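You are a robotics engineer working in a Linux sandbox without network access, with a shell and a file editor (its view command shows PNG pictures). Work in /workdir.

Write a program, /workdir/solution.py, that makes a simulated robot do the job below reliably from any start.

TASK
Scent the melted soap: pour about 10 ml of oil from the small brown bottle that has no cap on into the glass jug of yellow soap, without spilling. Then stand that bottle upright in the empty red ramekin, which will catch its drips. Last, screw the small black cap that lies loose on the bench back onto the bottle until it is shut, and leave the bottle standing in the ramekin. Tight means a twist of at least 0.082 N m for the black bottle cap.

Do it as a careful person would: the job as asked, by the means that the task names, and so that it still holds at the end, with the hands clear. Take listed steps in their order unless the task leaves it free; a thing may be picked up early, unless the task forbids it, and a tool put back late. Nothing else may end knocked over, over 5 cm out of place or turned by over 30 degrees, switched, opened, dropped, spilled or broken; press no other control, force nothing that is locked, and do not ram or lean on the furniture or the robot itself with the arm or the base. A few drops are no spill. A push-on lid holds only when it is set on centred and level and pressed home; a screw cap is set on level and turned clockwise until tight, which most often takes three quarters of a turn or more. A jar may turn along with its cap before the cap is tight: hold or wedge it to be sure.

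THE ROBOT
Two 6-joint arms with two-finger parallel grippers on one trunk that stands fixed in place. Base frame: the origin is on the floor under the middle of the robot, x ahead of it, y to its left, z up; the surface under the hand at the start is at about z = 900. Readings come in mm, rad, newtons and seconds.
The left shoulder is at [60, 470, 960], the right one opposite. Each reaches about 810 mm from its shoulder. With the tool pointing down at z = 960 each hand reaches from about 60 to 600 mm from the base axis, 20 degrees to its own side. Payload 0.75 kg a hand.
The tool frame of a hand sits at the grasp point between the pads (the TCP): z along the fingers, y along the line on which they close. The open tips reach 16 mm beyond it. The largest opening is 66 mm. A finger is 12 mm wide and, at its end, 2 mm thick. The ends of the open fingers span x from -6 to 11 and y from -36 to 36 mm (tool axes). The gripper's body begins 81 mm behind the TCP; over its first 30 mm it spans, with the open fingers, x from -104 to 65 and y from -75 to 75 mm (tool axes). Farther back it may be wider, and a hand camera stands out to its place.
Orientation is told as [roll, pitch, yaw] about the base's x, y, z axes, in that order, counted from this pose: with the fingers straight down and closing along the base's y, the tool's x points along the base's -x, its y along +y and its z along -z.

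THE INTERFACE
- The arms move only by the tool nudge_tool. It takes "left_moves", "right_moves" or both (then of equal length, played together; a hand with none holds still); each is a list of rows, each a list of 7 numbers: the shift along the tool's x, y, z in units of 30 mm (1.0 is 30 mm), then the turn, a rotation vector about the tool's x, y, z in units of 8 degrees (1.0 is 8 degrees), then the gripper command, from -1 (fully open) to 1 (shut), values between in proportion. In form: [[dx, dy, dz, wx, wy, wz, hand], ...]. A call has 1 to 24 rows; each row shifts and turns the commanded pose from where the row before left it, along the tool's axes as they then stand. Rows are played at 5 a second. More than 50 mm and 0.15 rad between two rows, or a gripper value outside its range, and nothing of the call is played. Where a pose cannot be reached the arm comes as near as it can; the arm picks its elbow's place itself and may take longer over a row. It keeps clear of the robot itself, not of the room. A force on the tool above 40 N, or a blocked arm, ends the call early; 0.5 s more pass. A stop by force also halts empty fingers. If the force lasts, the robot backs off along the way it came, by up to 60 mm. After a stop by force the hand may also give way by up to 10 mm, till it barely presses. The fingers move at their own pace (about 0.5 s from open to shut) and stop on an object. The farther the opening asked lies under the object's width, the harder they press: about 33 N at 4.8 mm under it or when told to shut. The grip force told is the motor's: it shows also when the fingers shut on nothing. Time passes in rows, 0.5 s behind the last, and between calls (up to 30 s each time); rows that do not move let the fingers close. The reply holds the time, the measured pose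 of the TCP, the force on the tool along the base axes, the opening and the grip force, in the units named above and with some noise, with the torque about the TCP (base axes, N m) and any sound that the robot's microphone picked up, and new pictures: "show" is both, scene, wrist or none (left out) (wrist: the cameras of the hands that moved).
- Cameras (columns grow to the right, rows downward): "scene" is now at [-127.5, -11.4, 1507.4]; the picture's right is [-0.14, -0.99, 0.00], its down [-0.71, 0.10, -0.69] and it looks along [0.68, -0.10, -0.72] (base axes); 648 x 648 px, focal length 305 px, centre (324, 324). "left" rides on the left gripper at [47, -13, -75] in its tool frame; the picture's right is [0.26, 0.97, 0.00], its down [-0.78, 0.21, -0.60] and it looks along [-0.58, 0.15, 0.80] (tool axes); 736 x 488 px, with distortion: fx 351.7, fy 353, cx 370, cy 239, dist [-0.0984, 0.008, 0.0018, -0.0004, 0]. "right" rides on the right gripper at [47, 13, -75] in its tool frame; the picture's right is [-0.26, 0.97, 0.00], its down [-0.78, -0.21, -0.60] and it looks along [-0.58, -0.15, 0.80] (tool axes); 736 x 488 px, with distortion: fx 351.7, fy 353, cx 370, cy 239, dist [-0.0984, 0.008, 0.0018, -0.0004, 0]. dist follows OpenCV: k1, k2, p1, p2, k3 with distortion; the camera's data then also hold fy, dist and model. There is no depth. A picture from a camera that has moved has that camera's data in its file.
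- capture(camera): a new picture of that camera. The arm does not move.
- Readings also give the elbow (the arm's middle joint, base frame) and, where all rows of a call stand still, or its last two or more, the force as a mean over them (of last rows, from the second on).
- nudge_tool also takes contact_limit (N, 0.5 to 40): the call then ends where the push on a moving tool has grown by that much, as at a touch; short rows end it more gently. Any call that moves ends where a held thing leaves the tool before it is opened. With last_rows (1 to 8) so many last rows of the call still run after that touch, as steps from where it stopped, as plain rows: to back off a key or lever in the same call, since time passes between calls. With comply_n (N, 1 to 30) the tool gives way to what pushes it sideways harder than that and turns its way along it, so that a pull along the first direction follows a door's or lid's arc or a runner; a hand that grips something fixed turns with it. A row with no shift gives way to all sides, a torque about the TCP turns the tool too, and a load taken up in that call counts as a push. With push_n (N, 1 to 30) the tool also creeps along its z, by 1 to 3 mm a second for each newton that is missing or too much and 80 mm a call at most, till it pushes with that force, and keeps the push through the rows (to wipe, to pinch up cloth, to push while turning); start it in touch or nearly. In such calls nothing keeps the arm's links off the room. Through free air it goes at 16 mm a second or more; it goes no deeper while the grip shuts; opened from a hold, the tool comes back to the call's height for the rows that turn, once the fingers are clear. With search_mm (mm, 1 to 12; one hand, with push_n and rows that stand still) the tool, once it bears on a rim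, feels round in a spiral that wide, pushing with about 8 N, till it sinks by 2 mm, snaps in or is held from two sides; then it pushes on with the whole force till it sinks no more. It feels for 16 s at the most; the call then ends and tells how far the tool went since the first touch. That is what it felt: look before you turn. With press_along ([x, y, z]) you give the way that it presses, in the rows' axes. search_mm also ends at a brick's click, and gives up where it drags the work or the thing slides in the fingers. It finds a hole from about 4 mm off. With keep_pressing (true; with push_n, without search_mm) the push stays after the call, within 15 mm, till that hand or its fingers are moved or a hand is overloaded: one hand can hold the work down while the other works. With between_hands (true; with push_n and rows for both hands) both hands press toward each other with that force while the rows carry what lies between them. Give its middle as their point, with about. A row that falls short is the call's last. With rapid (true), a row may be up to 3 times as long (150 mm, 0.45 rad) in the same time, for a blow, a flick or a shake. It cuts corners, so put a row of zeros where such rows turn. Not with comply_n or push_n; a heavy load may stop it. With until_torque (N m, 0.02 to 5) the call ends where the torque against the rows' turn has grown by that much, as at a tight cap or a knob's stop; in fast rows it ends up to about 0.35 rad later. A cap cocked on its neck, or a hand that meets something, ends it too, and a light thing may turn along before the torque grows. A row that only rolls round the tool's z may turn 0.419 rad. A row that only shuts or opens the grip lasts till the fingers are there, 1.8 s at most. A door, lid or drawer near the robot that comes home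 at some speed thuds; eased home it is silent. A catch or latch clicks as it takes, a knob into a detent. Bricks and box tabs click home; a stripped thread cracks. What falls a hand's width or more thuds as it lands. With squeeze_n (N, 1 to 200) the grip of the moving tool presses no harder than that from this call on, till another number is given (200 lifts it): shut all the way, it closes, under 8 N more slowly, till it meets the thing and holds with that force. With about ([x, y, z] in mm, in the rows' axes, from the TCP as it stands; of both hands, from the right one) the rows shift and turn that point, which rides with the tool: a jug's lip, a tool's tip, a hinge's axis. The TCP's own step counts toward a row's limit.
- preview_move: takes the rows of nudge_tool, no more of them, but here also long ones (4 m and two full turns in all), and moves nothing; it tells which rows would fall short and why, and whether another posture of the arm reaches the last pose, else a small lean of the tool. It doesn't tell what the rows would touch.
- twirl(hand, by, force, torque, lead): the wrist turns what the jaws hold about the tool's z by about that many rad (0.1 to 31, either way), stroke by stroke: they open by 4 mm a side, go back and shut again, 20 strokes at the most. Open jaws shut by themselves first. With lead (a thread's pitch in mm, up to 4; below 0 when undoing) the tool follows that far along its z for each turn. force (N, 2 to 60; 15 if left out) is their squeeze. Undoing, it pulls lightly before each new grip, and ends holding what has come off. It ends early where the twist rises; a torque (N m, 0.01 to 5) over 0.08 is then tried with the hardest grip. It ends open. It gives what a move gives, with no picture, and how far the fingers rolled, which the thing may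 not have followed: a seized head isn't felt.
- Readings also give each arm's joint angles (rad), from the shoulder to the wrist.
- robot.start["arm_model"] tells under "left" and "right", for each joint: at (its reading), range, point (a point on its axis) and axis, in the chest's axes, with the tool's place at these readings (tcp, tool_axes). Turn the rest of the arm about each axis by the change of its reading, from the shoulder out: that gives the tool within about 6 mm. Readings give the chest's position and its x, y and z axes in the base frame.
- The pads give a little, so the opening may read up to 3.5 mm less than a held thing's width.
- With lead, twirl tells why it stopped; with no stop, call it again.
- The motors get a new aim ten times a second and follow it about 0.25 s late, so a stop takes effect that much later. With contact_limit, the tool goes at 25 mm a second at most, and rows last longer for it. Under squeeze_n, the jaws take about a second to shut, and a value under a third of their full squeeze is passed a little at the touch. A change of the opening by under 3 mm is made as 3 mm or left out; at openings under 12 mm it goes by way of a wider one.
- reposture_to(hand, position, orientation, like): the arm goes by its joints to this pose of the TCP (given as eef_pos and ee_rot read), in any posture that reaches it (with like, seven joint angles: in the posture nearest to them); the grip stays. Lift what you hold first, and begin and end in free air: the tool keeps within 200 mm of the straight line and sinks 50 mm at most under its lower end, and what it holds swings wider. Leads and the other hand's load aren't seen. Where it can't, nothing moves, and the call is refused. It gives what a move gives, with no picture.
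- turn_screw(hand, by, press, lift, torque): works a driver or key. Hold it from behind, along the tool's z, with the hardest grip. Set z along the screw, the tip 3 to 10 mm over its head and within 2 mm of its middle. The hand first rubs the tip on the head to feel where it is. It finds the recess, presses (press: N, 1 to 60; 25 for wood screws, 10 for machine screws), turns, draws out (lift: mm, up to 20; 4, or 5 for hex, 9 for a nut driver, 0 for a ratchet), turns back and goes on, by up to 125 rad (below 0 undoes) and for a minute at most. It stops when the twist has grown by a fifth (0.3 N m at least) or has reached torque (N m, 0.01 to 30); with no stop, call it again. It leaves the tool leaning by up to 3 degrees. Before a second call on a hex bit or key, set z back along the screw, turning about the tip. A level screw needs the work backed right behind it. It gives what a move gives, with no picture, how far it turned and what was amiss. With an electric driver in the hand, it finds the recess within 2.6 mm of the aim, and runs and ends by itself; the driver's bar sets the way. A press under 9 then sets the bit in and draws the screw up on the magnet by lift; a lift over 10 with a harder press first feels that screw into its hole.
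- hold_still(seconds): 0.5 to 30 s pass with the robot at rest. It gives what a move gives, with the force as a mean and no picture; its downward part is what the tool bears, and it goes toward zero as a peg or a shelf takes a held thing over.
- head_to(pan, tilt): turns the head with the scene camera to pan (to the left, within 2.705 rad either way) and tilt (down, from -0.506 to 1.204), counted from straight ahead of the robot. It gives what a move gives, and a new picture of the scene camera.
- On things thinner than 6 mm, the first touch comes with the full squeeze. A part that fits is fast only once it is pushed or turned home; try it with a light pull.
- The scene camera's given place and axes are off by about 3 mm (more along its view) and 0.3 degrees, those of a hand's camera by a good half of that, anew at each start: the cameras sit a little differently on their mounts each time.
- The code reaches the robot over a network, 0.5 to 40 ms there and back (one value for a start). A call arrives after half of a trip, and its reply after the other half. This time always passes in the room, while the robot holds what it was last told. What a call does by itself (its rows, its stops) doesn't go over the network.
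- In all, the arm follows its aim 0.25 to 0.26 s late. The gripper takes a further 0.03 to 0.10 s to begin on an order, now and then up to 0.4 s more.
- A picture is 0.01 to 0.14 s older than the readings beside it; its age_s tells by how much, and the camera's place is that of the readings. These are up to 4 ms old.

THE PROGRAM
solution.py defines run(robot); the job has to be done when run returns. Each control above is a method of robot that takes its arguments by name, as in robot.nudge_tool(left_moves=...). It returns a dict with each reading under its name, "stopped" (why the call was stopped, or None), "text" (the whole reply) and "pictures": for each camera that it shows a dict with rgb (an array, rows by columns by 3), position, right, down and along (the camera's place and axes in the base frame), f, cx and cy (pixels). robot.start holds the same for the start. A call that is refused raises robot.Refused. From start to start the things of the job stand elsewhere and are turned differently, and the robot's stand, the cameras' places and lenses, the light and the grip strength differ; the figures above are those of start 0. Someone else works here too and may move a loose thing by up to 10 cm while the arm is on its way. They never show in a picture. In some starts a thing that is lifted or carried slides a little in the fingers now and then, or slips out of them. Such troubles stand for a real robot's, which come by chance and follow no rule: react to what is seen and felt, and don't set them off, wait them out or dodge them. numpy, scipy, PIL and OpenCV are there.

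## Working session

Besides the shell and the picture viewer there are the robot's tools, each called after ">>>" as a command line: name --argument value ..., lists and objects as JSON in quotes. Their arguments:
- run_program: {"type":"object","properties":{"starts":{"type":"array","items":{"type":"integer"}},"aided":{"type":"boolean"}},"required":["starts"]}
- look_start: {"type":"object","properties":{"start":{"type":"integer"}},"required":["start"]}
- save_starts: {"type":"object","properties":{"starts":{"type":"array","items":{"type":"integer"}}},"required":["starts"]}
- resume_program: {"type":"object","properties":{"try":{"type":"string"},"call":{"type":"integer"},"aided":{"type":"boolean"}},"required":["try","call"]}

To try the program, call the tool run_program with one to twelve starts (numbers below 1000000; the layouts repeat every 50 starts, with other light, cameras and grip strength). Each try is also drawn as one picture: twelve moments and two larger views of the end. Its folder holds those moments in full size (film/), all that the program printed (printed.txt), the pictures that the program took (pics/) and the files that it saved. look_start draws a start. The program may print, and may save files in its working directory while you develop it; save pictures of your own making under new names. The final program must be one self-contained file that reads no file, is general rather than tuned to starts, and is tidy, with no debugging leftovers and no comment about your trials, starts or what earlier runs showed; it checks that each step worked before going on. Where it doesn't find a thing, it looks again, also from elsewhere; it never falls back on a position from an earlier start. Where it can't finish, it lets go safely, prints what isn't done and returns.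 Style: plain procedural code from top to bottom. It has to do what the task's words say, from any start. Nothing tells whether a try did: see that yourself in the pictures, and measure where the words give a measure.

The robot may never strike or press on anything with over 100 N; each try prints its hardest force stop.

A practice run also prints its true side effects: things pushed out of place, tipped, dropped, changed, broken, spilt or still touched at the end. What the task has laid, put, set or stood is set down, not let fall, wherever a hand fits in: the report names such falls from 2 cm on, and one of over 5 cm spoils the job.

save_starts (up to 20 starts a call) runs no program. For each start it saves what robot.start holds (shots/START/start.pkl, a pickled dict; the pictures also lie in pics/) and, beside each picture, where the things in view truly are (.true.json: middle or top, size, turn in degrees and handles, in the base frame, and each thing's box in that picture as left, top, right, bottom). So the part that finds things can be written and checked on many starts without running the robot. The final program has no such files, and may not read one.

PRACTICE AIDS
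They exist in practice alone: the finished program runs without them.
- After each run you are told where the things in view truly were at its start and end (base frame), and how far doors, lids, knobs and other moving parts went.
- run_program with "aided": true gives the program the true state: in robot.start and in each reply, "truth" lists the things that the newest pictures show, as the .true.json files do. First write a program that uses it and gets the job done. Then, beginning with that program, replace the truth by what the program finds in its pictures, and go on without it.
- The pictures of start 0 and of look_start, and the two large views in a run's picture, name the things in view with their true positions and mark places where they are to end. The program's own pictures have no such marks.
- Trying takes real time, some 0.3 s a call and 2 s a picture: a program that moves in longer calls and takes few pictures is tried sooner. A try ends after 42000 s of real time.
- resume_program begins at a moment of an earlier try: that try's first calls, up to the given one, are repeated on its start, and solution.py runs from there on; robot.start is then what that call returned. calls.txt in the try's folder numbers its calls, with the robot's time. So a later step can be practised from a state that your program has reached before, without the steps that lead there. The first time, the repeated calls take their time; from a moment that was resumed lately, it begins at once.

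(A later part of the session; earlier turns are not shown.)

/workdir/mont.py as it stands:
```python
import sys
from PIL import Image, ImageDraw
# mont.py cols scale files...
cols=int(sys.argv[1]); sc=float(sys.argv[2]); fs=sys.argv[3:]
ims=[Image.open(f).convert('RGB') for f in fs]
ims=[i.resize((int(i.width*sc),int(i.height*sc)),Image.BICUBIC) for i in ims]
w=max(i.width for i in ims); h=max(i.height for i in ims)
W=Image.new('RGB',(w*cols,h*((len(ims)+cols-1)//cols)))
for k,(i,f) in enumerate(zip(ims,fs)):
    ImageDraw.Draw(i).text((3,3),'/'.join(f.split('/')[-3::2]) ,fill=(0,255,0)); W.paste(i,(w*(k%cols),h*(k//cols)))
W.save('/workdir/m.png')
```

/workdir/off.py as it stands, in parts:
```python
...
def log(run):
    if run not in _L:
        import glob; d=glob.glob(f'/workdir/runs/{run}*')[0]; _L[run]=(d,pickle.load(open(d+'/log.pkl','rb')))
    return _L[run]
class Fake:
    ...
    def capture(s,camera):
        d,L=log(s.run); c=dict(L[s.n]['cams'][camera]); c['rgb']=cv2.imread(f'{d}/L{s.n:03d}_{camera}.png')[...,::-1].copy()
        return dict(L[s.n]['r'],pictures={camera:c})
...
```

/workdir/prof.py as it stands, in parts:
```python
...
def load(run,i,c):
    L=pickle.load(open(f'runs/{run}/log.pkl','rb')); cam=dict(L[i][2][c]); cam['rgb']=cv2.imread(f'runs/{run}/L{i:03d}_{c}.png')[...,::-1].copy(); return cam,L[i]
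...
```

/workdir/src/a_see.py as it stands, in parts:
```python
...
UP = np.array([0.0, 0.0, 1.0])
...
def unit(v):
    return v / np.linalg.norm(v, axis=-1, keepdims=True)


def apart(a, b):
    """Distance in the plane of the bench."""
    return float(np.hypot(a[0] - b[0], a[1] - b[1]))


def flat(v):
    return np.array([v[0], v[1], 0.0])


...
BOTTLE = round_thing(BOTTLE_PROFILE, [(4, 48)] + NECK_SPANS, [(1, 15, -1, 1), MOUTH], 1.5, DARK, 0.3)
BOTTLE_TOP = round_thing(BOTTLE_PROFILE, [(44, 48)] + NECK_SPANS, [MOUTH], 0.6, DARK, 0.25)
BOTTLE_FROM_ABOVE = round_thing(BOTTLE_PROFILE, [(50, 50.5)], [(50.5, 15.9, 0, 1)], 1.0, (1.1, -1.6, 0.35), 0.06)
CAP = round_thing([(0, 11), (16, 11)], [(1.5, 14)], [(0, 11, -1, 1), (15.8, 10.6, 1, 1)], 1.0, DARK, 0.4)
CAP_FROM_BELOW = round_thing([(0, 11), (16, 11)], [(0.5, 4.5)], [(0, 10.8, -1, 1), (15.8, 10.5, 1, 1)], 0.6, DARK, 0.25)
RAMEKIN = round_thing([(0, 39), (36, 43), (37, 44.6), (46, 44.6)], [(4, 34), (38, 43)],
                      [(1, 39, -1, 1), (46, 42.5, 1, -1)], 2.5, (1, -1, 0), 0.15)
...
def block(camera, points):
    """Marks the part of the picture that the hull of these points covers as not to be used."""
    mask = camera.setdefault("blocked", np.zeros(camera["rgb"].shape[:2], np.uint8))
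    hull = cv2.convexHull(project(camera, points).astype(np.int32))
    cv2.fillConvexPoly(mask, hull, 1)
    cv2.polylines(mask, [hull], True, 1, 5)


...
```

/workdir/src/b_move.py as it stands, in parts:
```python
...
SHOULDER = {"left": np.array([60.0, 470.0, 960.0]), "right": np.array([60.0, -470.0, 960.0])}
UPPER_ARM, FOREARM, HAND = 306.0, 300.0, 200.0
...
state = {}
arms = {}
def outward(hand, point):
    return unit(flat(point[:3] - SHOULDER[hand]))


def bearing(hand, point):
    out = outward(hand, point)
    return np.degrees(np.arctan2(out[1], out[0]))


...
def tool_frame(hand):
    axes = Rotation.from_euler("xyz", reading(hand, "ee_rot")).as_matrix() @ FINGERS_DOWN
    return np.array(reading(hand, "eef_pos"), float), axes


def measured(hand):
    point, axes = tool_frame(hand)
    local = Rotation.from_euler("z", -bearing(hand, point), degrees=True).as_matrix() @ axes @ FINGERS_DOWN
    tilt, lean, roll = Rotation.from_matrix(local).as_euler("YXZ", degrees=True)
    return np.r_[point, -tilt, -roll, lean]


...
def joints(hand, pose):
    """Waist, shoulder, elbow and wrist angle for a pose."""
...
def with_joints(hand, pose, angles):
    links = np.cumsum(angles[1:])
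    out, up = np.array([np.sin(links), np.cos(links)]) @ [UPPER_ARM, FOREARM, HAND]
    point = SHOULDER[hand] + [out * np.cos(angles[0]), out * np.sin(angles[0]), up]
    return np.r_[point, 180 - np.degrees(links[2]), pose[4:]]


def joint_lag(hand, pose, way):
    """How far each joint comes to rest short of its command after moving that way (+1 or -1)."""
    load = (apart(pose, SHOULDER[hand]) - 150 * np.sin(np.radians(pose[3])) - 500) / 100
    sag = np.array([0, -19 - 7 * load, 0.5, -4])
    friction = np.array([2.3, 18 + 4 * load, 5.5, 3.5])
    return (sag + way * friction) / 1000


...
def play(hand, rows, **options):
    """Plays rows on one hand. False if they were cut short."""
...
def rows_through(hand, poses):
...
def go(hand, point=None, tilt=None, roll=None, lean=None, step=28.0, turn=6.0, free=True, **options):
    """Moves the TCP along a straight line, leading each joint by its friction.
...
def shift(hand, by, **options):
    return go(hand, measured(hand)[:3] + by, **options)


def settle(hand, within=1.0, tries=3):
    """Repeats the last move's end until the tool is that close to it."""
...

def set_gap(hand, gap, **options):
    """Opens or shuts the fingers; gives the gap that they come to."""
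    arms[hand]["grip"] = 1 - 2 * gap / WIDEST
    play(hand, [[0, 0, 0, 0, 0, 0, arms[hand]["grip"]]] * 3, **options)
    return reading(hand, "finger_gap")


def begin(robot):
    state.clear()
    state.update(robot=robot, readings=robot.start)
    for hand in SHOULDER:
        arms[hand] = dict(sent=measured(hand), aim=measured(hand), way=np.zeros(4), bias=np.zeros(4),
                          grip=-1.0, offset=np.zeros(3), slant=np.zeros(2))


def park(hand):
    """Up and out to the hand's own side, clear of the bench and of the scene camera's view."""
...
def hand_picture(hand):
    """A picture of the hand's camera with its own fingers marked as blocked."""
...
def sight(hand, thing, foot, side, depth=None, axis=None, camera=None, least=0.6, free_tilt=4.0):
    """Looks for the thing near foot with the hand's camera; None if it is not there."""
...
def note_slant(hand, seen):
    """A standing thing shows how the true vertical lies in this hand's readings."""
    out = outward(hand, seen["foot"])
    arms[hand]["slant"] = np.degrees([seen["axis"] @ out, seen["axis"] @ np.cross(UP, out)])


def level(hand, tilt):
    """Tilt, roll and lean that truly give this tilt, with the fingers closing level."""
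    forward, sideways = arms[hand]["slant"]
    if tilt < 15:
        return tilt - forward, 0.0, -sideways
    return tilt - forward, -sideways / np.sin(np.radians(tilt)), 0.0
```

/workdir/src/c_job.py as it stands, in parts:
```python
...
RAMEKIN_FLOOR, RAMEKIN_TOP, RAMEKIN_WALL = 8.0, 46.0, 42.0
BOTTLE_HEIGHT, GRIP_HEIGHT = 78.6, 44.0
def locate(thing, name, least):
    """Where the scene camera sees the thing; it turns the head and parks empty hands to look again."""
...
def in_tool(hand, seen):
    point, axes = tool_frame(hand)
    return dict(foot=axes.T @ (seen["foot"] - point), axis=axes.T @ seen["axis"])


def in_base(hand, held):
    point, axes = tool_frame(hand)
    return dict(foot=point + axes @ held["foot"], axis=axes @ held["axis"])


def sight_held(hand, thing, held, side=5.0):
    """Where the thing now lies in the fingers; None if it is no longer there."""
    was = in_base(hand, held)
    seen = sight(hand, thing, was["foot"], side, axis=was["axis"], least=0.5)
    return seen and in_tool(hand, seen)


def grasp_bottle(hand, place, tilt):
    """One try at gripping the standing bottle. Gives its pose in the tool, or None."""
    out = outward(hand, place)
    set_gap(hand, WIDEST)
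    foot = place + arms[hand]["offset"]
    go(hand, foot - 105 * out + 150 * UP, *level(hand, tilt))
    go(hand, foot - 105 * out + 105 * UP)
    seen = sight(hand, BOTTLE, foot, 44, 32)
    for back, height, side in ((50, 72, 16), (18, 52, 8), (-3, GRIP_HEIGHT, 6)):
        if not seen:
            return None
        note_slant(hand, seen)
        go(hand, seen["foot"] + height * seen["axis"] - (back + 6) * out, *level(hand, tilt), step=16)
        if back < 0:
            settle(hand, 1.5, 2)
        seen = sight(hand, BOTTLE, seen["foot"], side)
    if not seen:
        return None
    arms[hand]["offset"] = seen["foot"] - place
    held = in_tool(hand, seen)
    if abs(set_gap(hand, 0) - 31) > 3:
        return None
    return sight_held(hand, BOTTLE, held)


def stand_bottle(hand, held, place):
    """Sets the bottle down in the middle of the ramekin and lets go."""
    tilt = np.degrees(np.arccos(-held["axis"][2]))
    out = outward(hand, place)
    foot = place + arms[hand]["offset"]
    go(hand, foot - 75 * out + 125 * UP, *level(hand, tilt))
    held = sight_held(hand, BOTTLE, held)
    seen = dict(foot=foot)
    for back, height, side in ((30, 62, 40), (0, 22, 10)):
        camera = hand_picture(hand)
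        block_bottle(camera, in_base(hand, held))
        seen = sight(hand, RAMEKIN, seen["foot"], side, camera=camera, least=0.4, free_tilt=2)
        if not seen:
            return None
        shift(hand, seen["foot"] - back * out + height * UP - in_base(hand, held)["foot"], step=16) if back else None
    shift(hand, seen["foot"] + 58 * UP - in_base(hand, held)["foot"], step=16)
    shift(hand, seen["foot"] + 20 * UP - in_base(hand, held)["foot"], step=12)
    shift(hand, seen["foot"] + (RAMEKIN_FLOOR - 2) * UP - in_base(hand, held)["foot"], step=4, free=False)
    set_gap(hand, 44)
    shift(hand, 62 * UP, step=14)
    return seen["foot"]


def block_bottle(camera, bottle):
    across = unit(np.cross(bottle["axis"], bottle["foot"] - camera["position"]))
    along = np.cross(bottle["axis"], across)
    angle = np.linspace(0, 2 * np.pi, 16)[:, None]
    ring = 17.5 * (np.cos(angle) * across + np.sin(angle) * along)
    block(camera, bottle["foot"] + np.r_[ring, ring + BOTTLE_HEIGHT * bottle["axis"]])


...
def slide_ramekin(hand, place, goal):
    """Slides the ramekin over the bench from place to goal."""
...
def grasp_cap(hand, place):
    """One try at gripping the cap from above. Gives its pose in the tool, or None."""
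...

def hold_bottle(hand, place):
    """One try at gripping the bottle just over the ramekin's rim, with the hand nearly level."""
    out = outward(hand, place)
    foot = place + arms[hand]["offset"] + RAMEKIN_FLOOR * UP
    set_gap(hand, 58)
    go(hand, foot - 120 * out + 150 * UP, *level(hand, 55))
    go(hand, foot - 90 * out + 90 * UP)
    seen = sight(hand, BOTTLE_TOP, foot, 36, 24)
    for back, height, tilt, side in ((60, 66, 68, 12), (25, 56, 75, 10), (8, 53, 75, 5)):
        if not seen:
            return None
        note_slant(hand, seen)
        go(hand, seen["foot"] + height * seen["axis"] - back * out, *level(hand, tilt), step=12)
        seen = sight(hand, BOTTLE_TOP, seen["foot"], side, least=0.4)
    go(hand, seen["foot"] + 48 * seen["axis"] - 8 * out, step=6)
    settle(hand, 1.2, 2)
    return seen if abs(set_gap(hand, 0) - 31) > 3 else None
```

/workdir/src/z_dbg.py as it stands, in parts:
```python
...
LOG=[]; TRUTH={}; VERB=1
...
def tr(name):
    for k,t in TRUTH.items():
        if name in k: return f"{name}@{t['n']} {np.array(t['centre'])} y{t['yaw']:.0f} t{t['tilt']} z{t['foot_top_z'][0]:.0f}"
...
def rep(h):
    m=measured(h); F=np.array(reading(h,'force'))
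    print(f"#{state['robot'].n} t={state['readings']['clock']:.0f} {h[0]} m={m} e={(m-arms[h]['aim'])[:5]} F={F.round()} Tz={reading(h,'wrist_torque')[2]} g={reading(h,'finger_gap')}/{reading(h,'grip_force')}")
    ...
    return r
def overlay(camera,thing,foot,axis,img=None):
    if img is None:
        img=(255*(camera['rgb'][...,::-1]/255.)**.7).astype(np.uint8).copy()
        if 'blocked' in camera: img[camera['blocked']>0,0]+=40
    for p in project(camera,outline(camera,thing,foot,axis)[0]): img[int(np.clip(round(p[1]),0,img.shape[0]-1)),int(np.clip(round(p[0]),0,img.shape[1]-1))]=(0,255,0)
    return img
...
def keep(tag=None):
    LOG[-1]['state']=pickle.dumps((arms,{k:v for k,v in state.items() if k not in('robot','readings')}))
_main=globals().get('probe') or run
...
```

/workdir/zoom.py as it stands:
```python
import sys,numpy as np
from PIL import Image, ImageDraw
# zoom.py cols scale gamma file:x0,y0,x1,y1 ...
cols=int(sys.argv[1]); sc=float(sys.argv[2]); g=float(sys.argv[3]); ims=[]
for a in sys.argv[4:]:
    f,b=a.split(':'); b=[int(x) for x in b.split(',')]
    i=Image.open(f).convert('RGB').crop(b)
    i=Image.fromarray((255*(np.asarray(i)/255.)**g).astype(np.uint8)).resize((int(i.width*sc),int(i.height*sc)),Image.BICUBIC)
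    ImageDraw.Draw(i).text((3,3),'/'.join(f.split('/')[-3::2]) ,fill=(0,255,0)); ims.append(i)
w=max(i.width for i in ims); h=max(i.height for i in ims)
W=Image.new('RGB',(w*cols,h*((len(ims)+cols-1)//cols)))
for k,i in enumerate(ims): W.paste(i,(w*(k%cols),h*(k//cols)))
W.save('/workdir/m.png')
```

View /workdir/m.png

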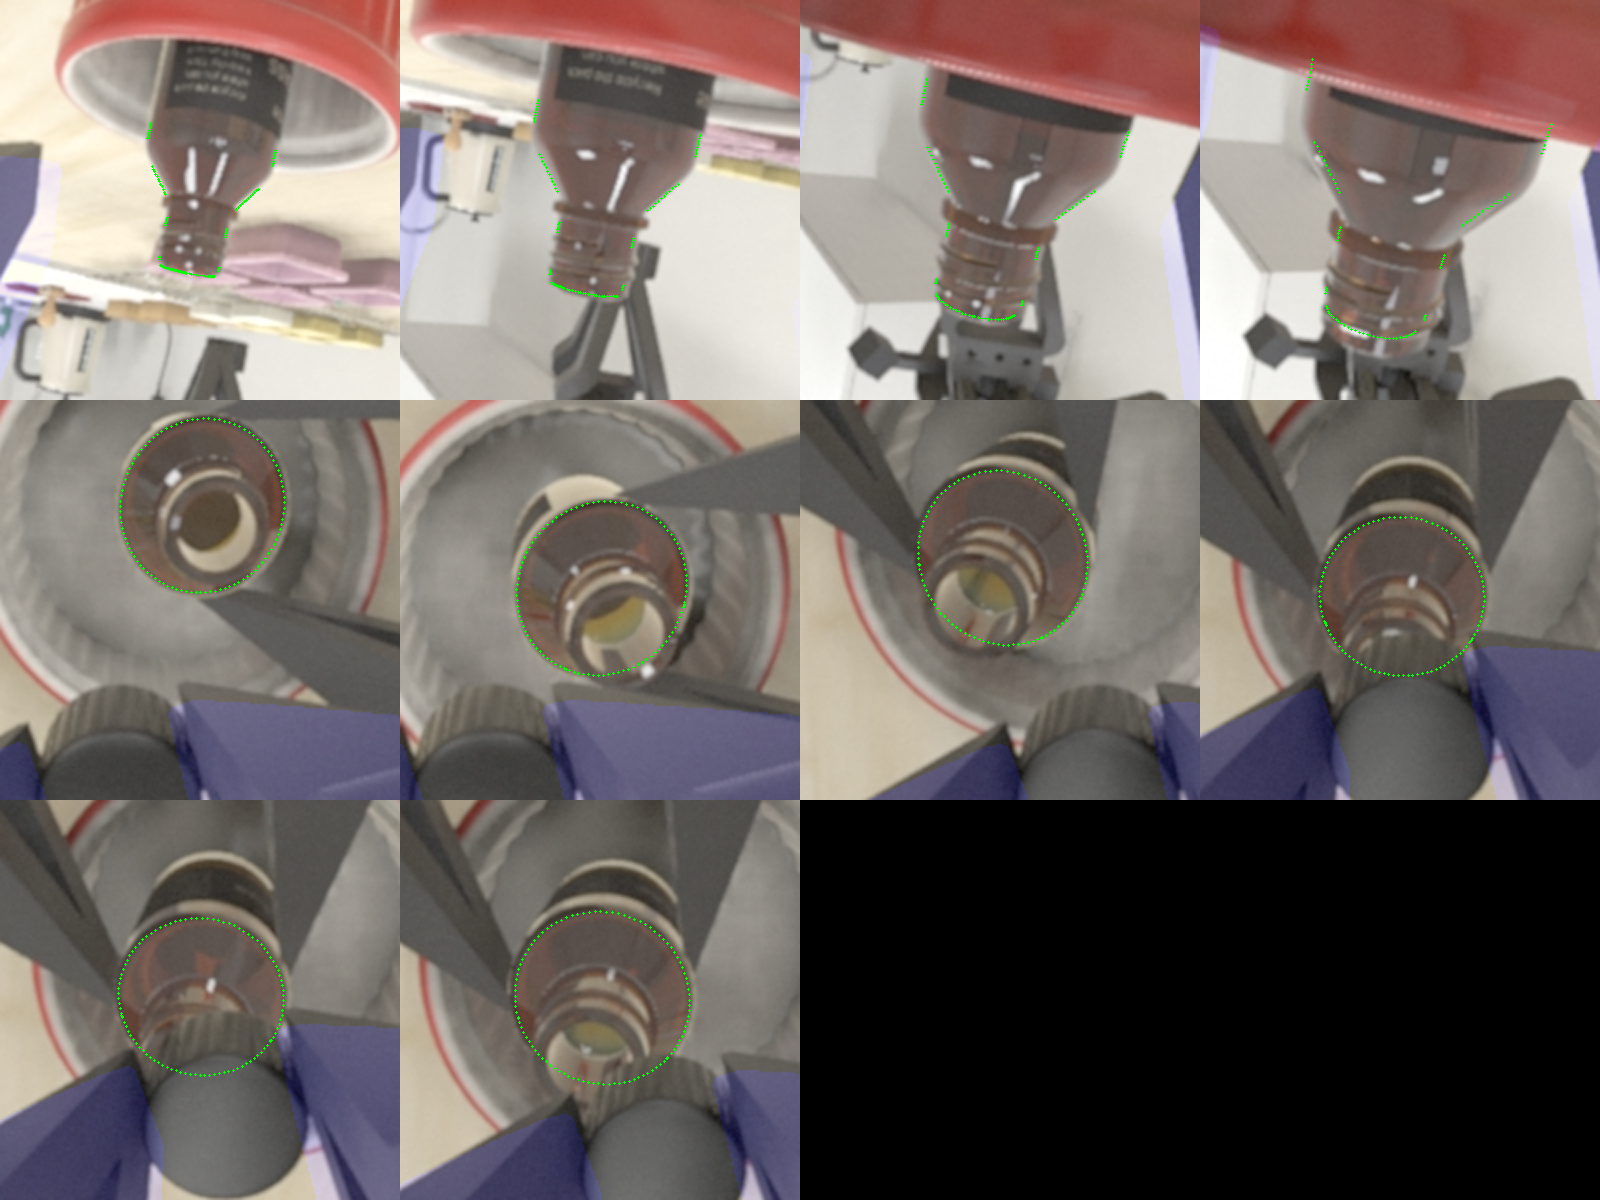

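```bash
cd /workdir; python - <<'E'
s=open('src/a_see.py').read()
s=s.replace("[(50, 50.5)], [(50.5, 15.9, 0, 1)]","[(51.5, 52)], [(51.5, 15.5, 0, 1)]")
open('src/a_see.py','w').write(s)
s=open('src/b_move.py').read()
s=s.replace('''def set_gap(''','''def send_joints(hand, angles):
    """Commands these joint angles. A joint whose command stays the same is held still by its friction."""
    arm = arms[hand]
    play(hand, rows_through(hand, [with_joints(hand, arm["sent"], angles)] * 2))
    arm["aim"][:4] = measured(hand)[:4]


def trim(hand, by):
    """A fine level shift of a downward tool, made with the waist and the wrist alone."""
    arm, goal = arms[hand], measured(hand)[:3] + by
    for _ in range(4):
        pose = measured(hand)
        out, miss = outward(hand, pose), goal - pose[:3]
        miss = np.array([miss @ np.cross(UP, out), 0, 0, -miss @ out])
        miss[np.abs(miss) < 0.3] = 0
        if not miss.any():
            return
        way = np.where(miss, np.sign(miss), arm["way"])
        slack = 0.7 * (joint_lag(hand, pose, way) - joint_lag(hand, pose, arm["way"]))
        arm["way"] = way
        send_joints(hand, joints(hand, arm["sent"]) + slack + miss / [apart(pose, SHOULDER[hand]), 1, 1, HAND])


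def sink(hand, depth):
    """Lowers the tool with the shoulder alone, or presses with about 1 N for each mm that is blocked.
    No depth ends the push. Gives how far the tool went down."""
    arm, pose = arms[hand], measured(hand)
    arm["way"][1] = np.sign(depth)
    angles = joints(hand, arm["sent"])
    angles[1] = (joints(hand, pose) + joint_lag(hand, pose, arm["way"]) + arm["bias"])[1]
    send_joints(hand, angles + [0, depth / apart(pose, SHOULDER[hand]), 0, 0])
    return pose[2] - measured(hand)[2]


def roll_to(hand, roll):
    """Turns the tool about its fingers and nothing else. Gives the degrees by which it falls short."""
    arm = arms[hand]
    arm["aim"][4] = roll
    play(hand, rows_through(hand, [np.r_[arm["sent"][:4], roll, arm["sent"][5]]] * 2))
    return roll - measured(hand)[4]


def set_gap(''')
open('src/b_move.py','w').write(s)
s=open('src/c_job.py').read()
i=s.index('def hold_bottle')
s=s[:i]+'''def hold_bottle(hand, place):
    """One try at gripping the bottle just over the ramekin's rim, with the hand nearly level.
    Gives its pose in the tool, or None."""
    out = outward(hand, place)
    foot = place + arms[hand]["offset"] + RAMEKIN_FLOOR * UP
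    set_gap(hand, 58)
    go(hand, foot - 120 * out + 150 * UP, *level(hand, 55))
    go(hand, foot - 90 * out + 90 * UP)
    seen = sight(hand, BOTTLE_TOP, foot, 36, 24)
    for back, height, tilt, side in ((60, 66, 68, 12), (26, 54, 75, 10), (8, 48, 75, 4)):
        if not seen:
            return None
        note_slant(hand, seen)
        go(hand, seen["foot"] + height * seen["axis"] - back * out, *level(hand, tilt), step=12)
        if back < 10:
            settle(hand, 1.2, 2)
        seen = sight(hand, BOTTLE_TOP, seen["foot"], side, least=0.5)
    if not seen:
        return None
    held = in_tool(hand, seen)
    if abs(set_gap(hand, 0) - 31) > 3:
        return None
    return sight_held(hand, BOTTLE_TOP, held, 4)


def bring_cap(hand, cap, place, roll):
    """Brings the held cap 10 mm over the bottle's mouth by the hand's own camera."""
    foot = place + arms[hand]["offset"] + RAMEKIN_FLOOR * UP
    tilt, _, lean = level(hand, 0)
    go(hand, foot + 160 * UP, tilt, roll, lean)
    shift(hand, -14 * UP - 12 * tool_frame(hand)[1][:, 0])
    for gap, side in ((26, 36), (10, 8)):
        seen = sight(hand, BOTTLE_FROM_ABOVE, foot, side, 0.7 * side, least=0.5, free_tilt=0.5)
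        if not seen:
            return False
        foot = seen["foot"]
        shift(hand, foot + (BOTTLE_HEIGHT + gap) * seen["axis"] - in_base(hand, cap)["foot"], step=10)
    return True


def sight_cap(holder, bottle, offset, side):
    """The cap's opening from the bottle's mouth, as the holding hand sees it, and the line of sight."""
    camera, bottle = hand_picture(holder), in_base(holder, bottle)
    block_round(camera, bottle, 8.3, 60, BOTTLE_HEIGHT)
    mouth = bottle["foot"] + BOTTLE_HEIGHT * bottle["axis"]
    seen = sight(holder, CAP_FROM_BELOW, mouth + offset, side, 8, bottle["axis"], camera, 0.55, 1.5)
    return seen and (seen["foot"] - mouth, unit(seen["foot"] - camera["position"]))


def set_cap_on(hand, holder, bottle):
    """Centres the cap over the neck and lets it sink on. False if it stays on the rim."""
    offset = 10 * UP
    for side in (10, 4, 4):
        seen = sight_cap(holder, bottle, offset, side)
        if not seen:
            return False
        offset = seen[0]
        print('      hover', offset, tr('oil bottle'), tr('bottle cap'))
        if apart(offset, UP) < 0.7:
            break
        trim(hand, -flat(offset))
        offset = offset[2] * UP
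    rim = measured(hand)[2] - offset[2]
    for attempt in range(6):
        while sink(hand, 5) > 2 and measured(hand)[2] > rim - 12:
            pass
        print('      sunk', measured(hand)[2] - rim); T()
        if measured(hand)[2] < rim - 4.5:
            return True
        rim = measured(hand)[2]
        seen = sight_cap(holder, bottle, 0 * UP, 6)
        if not seen:
            return False
        offset, line = seen
        print('      rim', offset, offset - line * offset[2] / line[2])
        trim(hand, line * offset[2] / line[2] - offset)
    return False
'''
s=s.replace('''def block_bottle(camera, bottle):
    across = unit(np.cross(bottle["axis"], bottle["foot"] - camera["position"]))
    along = np.cross(bottle["axis"], across)
    angle = np.linspace(0, 2 * np.pi, 16)[:, None]
    ring = 17.5 * (np.cos(angle) * across + np.sin(angle) * along)
    block(camera, bottle["foot"] + np.r_[ring, ring + BOTTLE_HEIGHT * bottle["axis"]])
''','''def block_round(camera, thing, radius, low, high):
    """Blocks what a cylinder on the thing's axis covers."""
    across = unit(np.cross(thing["axis"], thing["foot"] - camera["position"]))
    angle = np.linspace(0, 2 * np.pi, 24)[:, None]
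    ring = thing["foot"] + radius * (np.cos(angle) * across + np.sin(angle) * np.cross(thing["axis"], across))
    block(camera, np.r_[ring + low * thing["axis"], ring + high * thing["axis"]])
''').replace("block_bottle(camera, in_base(hand, held))","block_round(camera, in_base(hand, held), 17.5, 0, BOTTLE_HEIGHT)")
s=s.replace('''    held = in_tool(hand, seen)
    if abs(set_gap(hand, 0) - 21.3) > 2:''','''    arms[hand]["offset"] = measured(hand)[:3] - 22 * UP - place
    held = in_tool(hand, seen)
    if abs(set_gap(hand, 0) - 21.3) > 2:''')
open('src/c_job.py','w').write(s)
s=open('src/z_dbg.py').read()
s=s.replace('''def overlay(''','''def _verbose(name):
    f=globals()[name]
    def g(h,*a,**k):
        r=f(h,*a,**k)
        if VERB: print('  ',name,*a,'->',r,end=' '); rep(h)
        return r
    globals()[name]=g
for _n in ('trim','sink','roll_to'): _verbose(_n)
def T():
    state['robot'].capture(camera='scene'); print('   TRUE',tr('oil bottle'),tr('ramekin'),tr('bottle cap'))
def overlay(''')
s=s.replace('''    LOG[-1]['state']=pickle.dumps((arms,{k:v for k,v in state.items() if k not in('robot','readings')}))''','''    LOG[-1]['state']=pickle.dumps((arms,{k:v for k,v in state.items() if k not in('robot','readings')},tag)); print('KEPT at',state['robot'].n)
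def restore(robot):
    begin(robot); a,s,tag=pickle.loads(SAVED); arms.update(a); state.update(s); return tag''')
open('src/z_dbg.py','w').write(s)
E
cat > mk.sh <<'E'
#!/bin/bash
# mk.sh [probe [run call]]: development build
cd /workdir; cat src/a_see.py src/b_move.py src/c_job.py ${1:+src/$1.py} src/z_dbg.py > solution.py
if [ -n "$2" ]; then python - $2 $3 <<'P'
import pickle,sys,glob
L=pickle.load(open(glob.glob(f'runs/{sys.argv[1]}*')[0]+'/log.pkl','rb'))
open('solution.py','a').write('SAVED='+repr(L[int(sys.argv[2])]['state'])+'\n')
P
fi
python -m py_compile solution.py; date
E
cat > src/p3.py <<'E'
def probe(robot):
    global VERB; VERB=0
    begin(robot); park('left'); park('right')
    held=None
    while not held: held=grasp_bottle('right',locate(BOTTLE,'bottle',.8),47)
    state['carrying']='right'
    shift('right',130*UP-80*outward('right',measured('right'))); go('right',[330,-330,1080])
    home=locate(RAMEKIN,'ramekin',.6); W=np.array([375,-82,900.])
    slide_ramekin('left',home,W); park('left')
    W=locate(RAMEKIN,'ramekin',.6)
    print(stand_bottle('right',held,W)); state['carrying']=None; park('right'); T()
    cap=grasp_cap('right',locate(CAP,'cap',.85)); print(cap,arms['right']['slant'],tr('bottle cap')); park('right'); VERB=1
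    bottle=hold_bottle('left',W); print(bottle); T()
    print(bring_cap('right',cap,W,bearing('right',W)-bearing('left',W))); T(); keep((W,cap,bottle))
    print(set_cap_on('right','left',bottle)); keep((W,cap,bottle))
    for stroke in range(5):
        r=measured('right')[4]
        while r<150:
            r=min(r+25,160); lag=roll_to('right',r)
            if lag>2.6: break
        T(); hand_picture('left')
        if lag>2.6: break
        sink('right',0); set_gap('right',31); roll_to('right',-15); set_gap('right',0); sink('right',3)
    keep((W,cap,bottle))
E
./mk.sh p3
```

```text
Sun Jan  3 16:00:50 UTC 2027
```

>>> run_program --starts '[0]' --aided true

```text
start 0: the program ran to its end; ended at 150 s after 127 calls; force stops 0; side effects: ramekin was pushed out of place; lemongrass oil is still touched; lemongrass oil/cap is still touched; ramekin is still touched; picture: runs/019_start0/film.png
truly, at the start (base frame, mm): lemongrass oil bottle middle [419.0, -6.0, 939.0], turned 117.0 degrees; glass measuring jug middle [653.0, -74.0, 954.0], turned 109.0 degrees; ramekin middle [402.0, 101.0, 923.0], turned -22.0 degrees; microwave time dial middle [613.0, 615.0, 1046.0], turned to 0.0 degrees (shut 0.0, open 330.0); kitchen scale tare button middle [538.0, 320.0, 919.0], slid to -0.0 (shut 0.0, open 2.0); soap mould middle [605.0, -458.0, 914.0], turned -87.0 degrees; microwave start button middle [623.0, 594.0, 946.0], slid to -0.0 (shut 0.0, open 2.0); soap mould middle [599.0, -333.0, 914.0], turned -87.0 degrees; kitchen scale middle [621.0, 379.0, 909.0], turned -87.0 degrees; microwave stop button middle [621.0, 638.0, 946.0], slid to -0.0 (shut 0.0, open 2.0); black bottle cap middle [537.0, -190.0, 908.0], turned -87.0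 degrees
truly, at the end (base frame, mm): lemongrass oil bottle middle [358.0, -69.0, 949.0], turned 118.0 degrees; glass measuring jug middle [653.0, -74.0, 954.0], turned 109.0 degrees; ramekin middle [368.0, -70.0, 923.0], turned -54.0 degrees; black bottle cap middle [358.0, -69.0, 986.0], turned 124.0 degrees; stirring spoon middle [682.0, -54.0, 965.0], turned 171.0 degrees; small dish middle [736.0, 112.0, 916.0], turned -87.0 degrees; soap mould middle [699.0, -328.0, 914.0], turned -87.0 degrees; teaspoon middle [668.0, 221.0, 907.0], turned 8.0 degrees
truly, parts that move: microwave time dial turns from 0 (shut) to 330 (open) degrees: 0 at the start, 0 to 0 on the way, 0 at the end; kitchen scale tare button slides from 0 (shut) to 2 (open) mm: -0 at the start, -0 to -0 on the way, -0 at the end; microwave start button slides from 0 (shut) to 2 (open) mm: -0 at the start, -0 to -0 on the way, -0 at the end; microwave stop button slides from 0 (shut) to 2 (open) mm: -0 at the start, -0 to -0 on the way, -0 at the end; spray button slides from 0 (shut) to 6 (open) mm: -0 at the start, -0 to -0 on the way, -0 at the end
0.   0.   0.  -0.1] F=[-4. -3.  3.] Tz=-0.03 g=21.1/32.9
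      sunk 0.0
   TRUE oil bottle@107 [358. -69. 948.] y118 t1 z908 ramekin@107 [368. -70. 923.] y-54 t0 z900 bottle cap@107 [356. -70. 995.] y-177 t3 z987
   fit#108 CAP_FROM_BELOW sc=0.81 sh=0.96 foot=[349.1 -66.9 986.8] d=[ 0.5 -1.7  0.1] ax=[-1.4  1.8]
      rim [ 0.5 -1.7  0.1] [ 0.4 -1.6  0. ]
   trim [-0.4  1.6  0. ] -> None #112 t=135 r m=[ 353.3  -73.6 1006.3   -3.4  112.2    5.8] e=[ 0.   0.   0.   0.  -0.1] F=[6. 3. 7.] Tz=-0.03 g=21.1/32.8
   sink 5 -> 2.3999999999999773 #113 t=136 r m=[ 353.3  -73.2 1003.9   -3.3  112.2    5.8] e=[ 0.   0.   0.   0.  -0.1] F=[10. 10. 16.] Tz=-0.01 g=21.1/33.2
   sink 5 -> 0.0 #114 t=136 r m=[ 353.3  -73.2 1003.9   -3.3  112.2    5.8] e=[ 0.   0.   0.   0.  -0.1] F=[11.  9. 17.] Tz=-0.02 g=21.1/33.0
      sunk -9.300000000000068
   TRUE oil bottle@115 [358. -69. 948.] y118 t2 z908 ramekin@115 [368. -69. 923.] y-54 t0 z900 bottle cap@115 [357. -68. 986.] y-178 t2 z978
True
KEPT at 115
   roll_to 137.18611428679534 -> 0.3905699293307521 #116 t=138 r m=[ 354.   -73.3 1004.    -3.3  136.8    5.8] e=[ 0.7 -0.1  0.1  0.1 -0.4] F=[-3. -7.  1.] Tz=0.04 g=21.1/33.4
   roll_to 160 -> 0.451006518013088 #117 t=139 r m=[ 355.1  -73.1 1003.6   -3.3  159.5    5.7] e=[ 1.8  0.1 -0.3  0.  -0.5] F=[-10. -16.  -2.] Tz=-0.01 g=21.1/32.9
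   TRUE oil bottle@118 [358. -69. 948.] y118 t2 z908 ramekin@118 [368. -70. 923.] y-54 t0 z900 bottle cap@118 [357. -68. 986.] y134 t3 z977
   sink 0 -> -0.10000000000002274 #120 t=140 r m=[ 355.1  -73.2 1003.7   -3.2  159.7    5.7] e=[ 0.   0.   0.   0.  -0.3] F=[18. 17. 10.] Tz=0.0 g=21.1/32.9
#121 t=142 r m=[ 351.3  -72.5 1003.8   -3.8  159.6    6.2] e=[-3.8  0.7  0.1 -0.6 -0.4] F=[3. 3. 2.] Tz=0.02 g=31.4/0.2
   roll_to -15 -> -0.3084241433913615 #122 t=147 r m=[ 351.   -72.4 1004.2   -3.7  -14.7    6.3] e=[-4.1  0.8  0.5 -0.5  0.3] F=[-6. -8. -5.] Tz=-0.05 g=31.2/0.4
#123 t=148 r m=[ 353.8  -74.3 1004.3   -3.8  -14.9    5.9] e=[-1.3 -1.1  0.6 -0.6  0.1] F=[ 3. -1. -0.] Tz=-0.02 g=21.3/33.3
   sink 3 -> 0.0 #124 t=149 r m=[ 353.8  -74.2 1004.3   -3.6  -15.     5.8] e=[0. 0. 0. 0. 0.] F=[ 0. -2.  6.] Tz=0.02 g=21.3/33.0
   roll_to 10.048236615781692 -> 6.29723909811335 #125 t=150 r m=[ 356.2  -75.1 1004.7   -3.4    3.8    6. ] e=[ 2.4 -0.9  0.4  0.2 -6.3] F=[ 7. -5. 10.] Tz=1.5 g=21.3/33.7
   TRUE oil bottle@126 [358. -69. 949.] y118 t0 z909 ramekin@126 [368. -70. 923.] y-54 t0 z900 bottle cap@126 [358. -69. 986.] y124 t1 z978
KEPT at 127
```

```bash
cd /workdir; R=runs/019_start0; grep -n "" $R/printed.txt | cut -c1-200 | sed -n '17,62p'; python mont.py 2 1 $R/L127_left.png $R/film/11*.png 2>/dev/null || ls $R/film
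```

```text
17:   fit#63 CAP sc=0.79 sh=0.81 foot=[ 531.5 -193.4  902.8] d=[ 0.9 -0.4  0.8] ax=[ 5.  -5.6]
18:   fit#66 CAP sc=0.86 sh=0.98 foot=[ 530.8 -192.5  925.4] d=[-0.4  1.5  0.1] ax=[ 4.8 -5.1]
19:{'foot': array([-1.3,  1.3, 21.9]), 'axis': array([ 0., -0., -1.])} [ 1.7 -6.8] bottle cap@66 [ 537. -189.  930.] y-88 t0 z922
20:#69 t=93 l m=[ 298.5  470.8 1149.7   15.3    0.1    0.1] e=[-1.5  0.8 -0.3  0.3  0.1] F=[ 3. -2. -4.] Tz=0.08 g=58.2/0.0
21:#70 t=98 l m=[ 300.    38.1 1066.1   55.1    0.4    0.4] e=[-1.4  0.3  0.7  0.1  0.4] F=[-7. 13. -3.] Tz=0.05 g=58.2/0.1
22:#71 t=99 l m=[ 319.3   11.8 1007.7   55.5    0.6    0.3] e=[3.  0.1 2.3 0.5 0.6] F=[-3.  7.  3.] Tz=0.06 g=58.2/0.0
23:   fit#72 BOTTLE_TOP sc=0.99 sh=0.99 foot=[356.8 -71.  910.7] d=[-4.1 -4.6 -4.7] ax=[0.2 0.9]
24:#73 t=102 l m=[328.1 -17.1 977.6  68.4  -0.3   0.1] e=[ 0.8  0.8  0.9 -0.2  0.4] F=[ 1. -3.  6.] Tz=0.04 g=58.2/0.1
25:   fit#74 BOTTLE_TOP sc=1.00 sh=0.93 foot=[351.3 -69.2 911. ] d=[-5.5  1.8  0.3] ax=[1.1 1.2]
26:#75 t=103 l m=[336.8 -45.7 962.1  75.1  -0.9  -0.1] e=[-2.7 -0.2 -2.9 -0.4  0.6] F=[-8. 13.  3.] Tz=0.09 g=58.2/0.0
27:   fit#76 BOTTLE_TOP sc=0.96 sh=0.97 foot=[354.2 -69.2 910.5] d=[ 2.9 -0.1 -0.5] ax=[-0.5  3.1]
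28:#77 t=105 l m=[350.5 -59.9 961.2  78.2  -0.4  -0. ] e=[ 0.7 -0.2  2.7  0.3  0.6] F=[-7. 13.  5.] Tz=-0.08 g=58.2/0.0
29:#78 t=106 l m=[350.8 -60.2 961.1  78.6  -0.5  -0.1] e=[ 1.  -0.5  2.6  0.7  0.5] F=[-0. -1.  5.] Tz=0.07 g=58.2/0.3
30:#79 t=107 l m=[350.9 -59.9 960.4  78.5  -1.3  -0.1] e=[ 1.1 -0.2  1.9  0.5 -0.3] F=[ 2. -5.  4.] Tz=0.04 g=58.2/0.2
31:   fit#80 BOTTLE_TOP sc=0.83 sh=0.72 foot=[354.  -67.2 908.1] d=[-0.2  2.  -2.4] ax=[-1.3  2.5]
32:#81 t=108 l m=[349.1 -60.5 959.8  78.2  -1.4   0.1] e=[-0.7 -0.8  1.3  0.2 -0.4] F=[ 0. -0.  6.] Tz=-0.05 g=30.7/33.0
33:   fit#82 BOTTLE_TOP sc=0.99 sh=0.97 foot=[350.6 -67.3 908.2] d=[-1.4  0.3  0.7] ax=[-1.6  1.6]
34:{'foot': array([49.2, -0.8, 17.1]), 'axis': array([-1. , -0. , -0.2])}
35:   TRUE oil bottle@83 [358. -69. 948.] y118 t1 z908 ramekin@83 [368. -70. 923.] y-54 t0 z900 bottle cap@83 [ 310. -478. 1142.] y-118 t19 z1130
36:#85 t=116 r m=[ 359.4  -76.1 1071.7   -1.7  112.2    6.2] e=[-3.  -1.2  1.2  0.  -0.1] F=[-16. -20. -13.] Tz=0.01 g=21.1/32.9
37:#86 t=117 r m=[ 365.2  -85.5 1057.3   -1.5  112.5    6.4] e=[-0.2  0.9  0.7  0.2  0.2] F=[ 8. 11.  1.] Tz=-0.03 g=21.1/32.8
38:   fit#87 BOTTLE_FROM_ABOVE sc=0.80 sh=0.87 foot=[338.8 -68.6 915.2] d=[-23.6   6.3   4.7] ax=[ 6.4 -2.8]
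39:#88 t=119 r m=[ 353.7  -74.3 1041.5   -1.8  112.4    6.4] e=[ 2.8  0.   0.6 -0.1  0.1] F=[17. 21.  8.] Tz=0.02 g=21.1/33.1
40:   fit#89 BOTTLE_FROM_ABOVE sc=0.66 sh=0.74 foot=[340.7 -69.5 911.9] d=[ 1.9 -0.9 -3.3] ax=[ 6.5 -2.5]
41:#90 t=120 r m=[ 350.7  -73.9 1020.1   -1.8  112.4    6.5] e=[-0.5 -0.1 -1.7 -0.1  0.1] F=[17. 20.  7.] Tz=-0.01 g=21.1/33.2
42:True
43:   TRUE oil bottle@91 [358. -69. 948.] y118 t1 z908 ramekin@91 [368. -70. 923.] y-54 t0 z900 bottle cap@91 [ 355.  -68. 1002.] y-178 t2 z993
44:KEPT at 91
45:   fit#92 CAP_FROM_BELOW sc=0.74 sh=0.75 foot=[348.8 -66.5 995.1] d=[ 0.3 -1.3 -1.6] ax=[-1.5  1.7]
46:      hover [ 0.3 -1.3  8.4] oil bottle@92 [358. -69. 948.] y118 t1 z908 bottle cap@92 [ 355.  -68. 1002.] y-178 t2 z993
47:   trim [-0.3  1.3 -0. ] -> None #96 t=124 r m=[ 350.5  -73.4 1020.1   -1.6  112.1    6.3] e=[ 0.   0.   0.   0.  -0.2] F=[ 5.  7. -3.] Tz=-0.07 g=21.1/32.6
48:   fit#97 CAP_FROM_BELOW sc=0.80 sh=0.73 foot=[348.7 -65.7 995.2] d=[ 0.1 -0.5  0.2] ax=[-1.5  1.7]
49:      hover [ 0.1 -0.5  8.5] oil bottle@97 [358. -69. 948.] y118 t1 z908 bottle cap@97 [ 355.  -68. 1002.] y-177 t2 z994
50:   sink 5 -> 5.800000000000068 #98 t=125 r m=[ 350.3  -73.4 1014.3   -2.7  112.1    6.3] e=[ 0.   0.   0.   0.  -0.3] F=[-5. -6.  0.] Tz=0.0 g=21.1/33.4
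51:   sink 5 -> 1.099999999999909 #99 t=126 r m=[ 350.7  -72.6 1013.2   -2.6  112.1    6.3] e=[ 0.   0.   0.   0.  -0.2] F=[-7. -9.  2.] Tz=-0.02 g=21.1/33.0
52:      sunk 1.6080166016188286
53:   TRUE oil bottle@100 [358. -69. 948.] y118 t1 z908 ramekin@100 [368. -70. 923.] y-54 t0 z900 bottle cap@100 [355. -67. 995.] y-177 t2 z986
54:   fit#101 CAP_FROM_BELOW sc=0.88 sh=0.96 foot=[349.  -65.9 988.4] d=[ 0.5 -0.7  1.7] ax=[-1.5  1.7]
55:      rim [ 0.5 -0.7  1.7] [-1.1  1.5  0. ]
56:   trim [ 1.1 -1.5  0. ] -> None #105 t=130 r m=[ 351.8  -73.4 1013.2   -2.7  112.2    6.6] e=[ 0.   0.   0.   0.  -0.1] F=[-4. -1.  1.] Tz=0.01 g=21.1/33.1
57:   sink 5 -> 0.0 #106 t=131 r m=[ 351.9  -74.8 1013.2   -3.   112.2    6.4] e=[ 0.   0.   0.   0.  -0.1] F=[-4. -3.  3.] Tz=-0.03 g=21.1/32.9
58:      sunk 0.0
59:   TRUE oil bottle@107 [358. -69. 948.] y118 t1 z908 ramekin@107 [368. -70. 923.] y-54 t0 z900 bottle cap@107 [356. -70. 995.] y-177 t3 z987
60:   fit#108 CAP_FROM_BELOW sc=0.81 sh=0.96 foot=[349.1 -66.9 986.8] d=[ 0.5 -1.7  0.1] ax=[-1.4  1.8]
61:      rim [ 0.5 -1.7  0.1] [ 0.4 -1.6  0. ]
62:   trim [-0.4  1.6  0. ] -> None #112 t=135 r m=[ 353.3  -73.6 1006.3   -3.4  112.2    5.8] e=[ 0.   0.   0.   0.  -0.1] F=[6. 3. 7.] Tz=-0.03 g=21.1/32.8
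```

View /workdir/runs/019_start0/film.png

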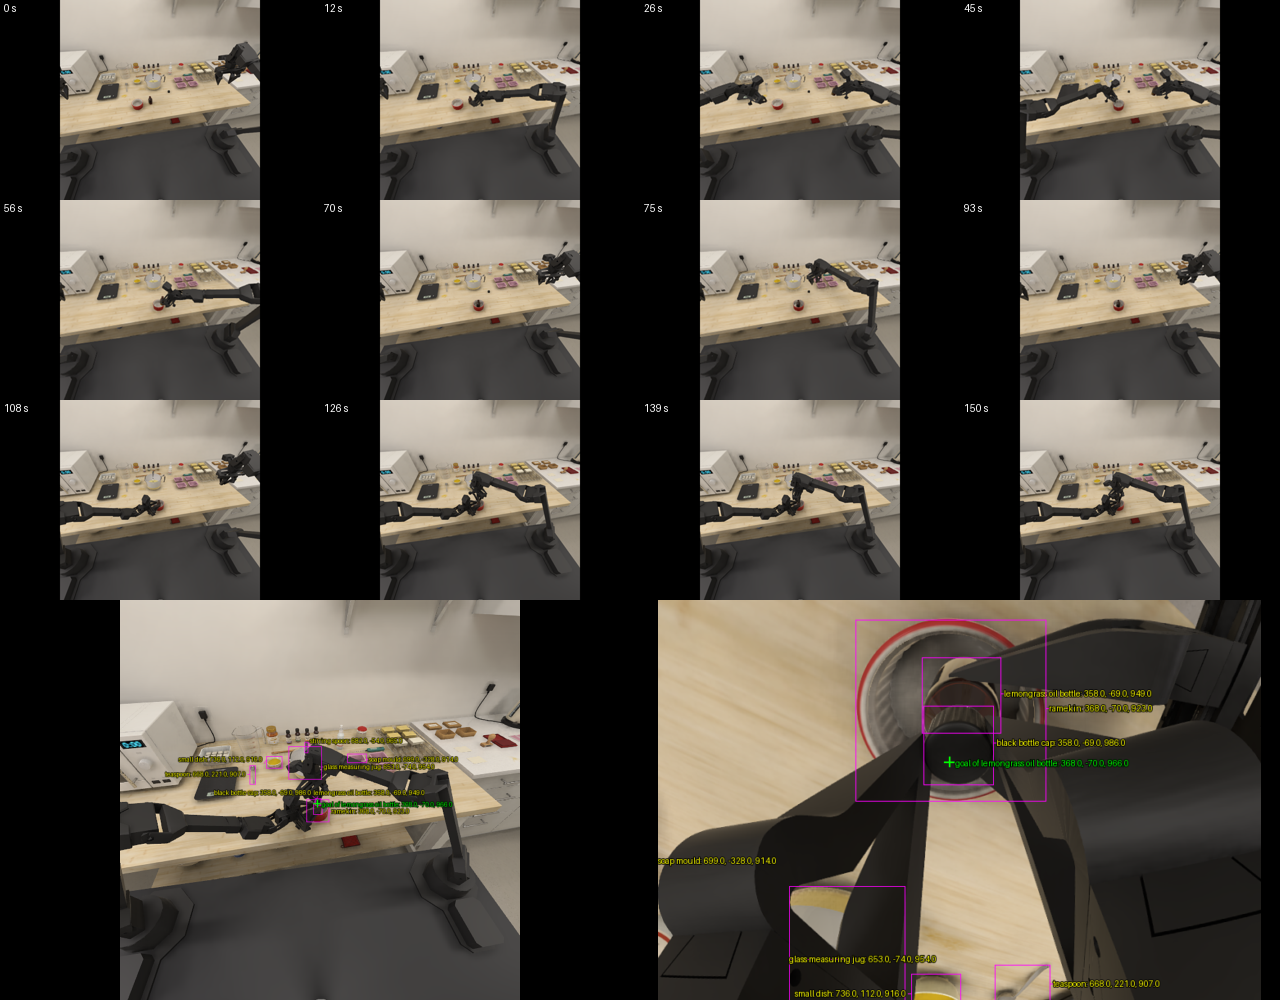

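```bash
cd /workdir; R=runs/019_start0; ls $R/film $R/pics | tail -22 | tr '\n' ' '; python zoom.py 2 1.1 0.5 $R/L127_left.png:0,0,736,488 $R/L119_left.png:0,0,736,488; cp m.png m1.png; python zoom.py 2 4 0.5 $R/L126_scene.png:230,210,430,400 $R/L118_scene.png:230,210,430,400; cp m.png m2.png; python mont.py 1 1 m1.png m2.png
```

```text
110_left.json 110_left.png 115_left.json 115_left.png 118_scene.json 118_scene.png 119_left.json 119_left.png 125_scene.json 125_scene.png 126_left.json 126_left.png 133_scene.json 133_scene.png 136_scene.json 136_scene.png 137_left.json 137_left.png 145_scene.json 145_scene.png 146_left.json 146_left.png 
```

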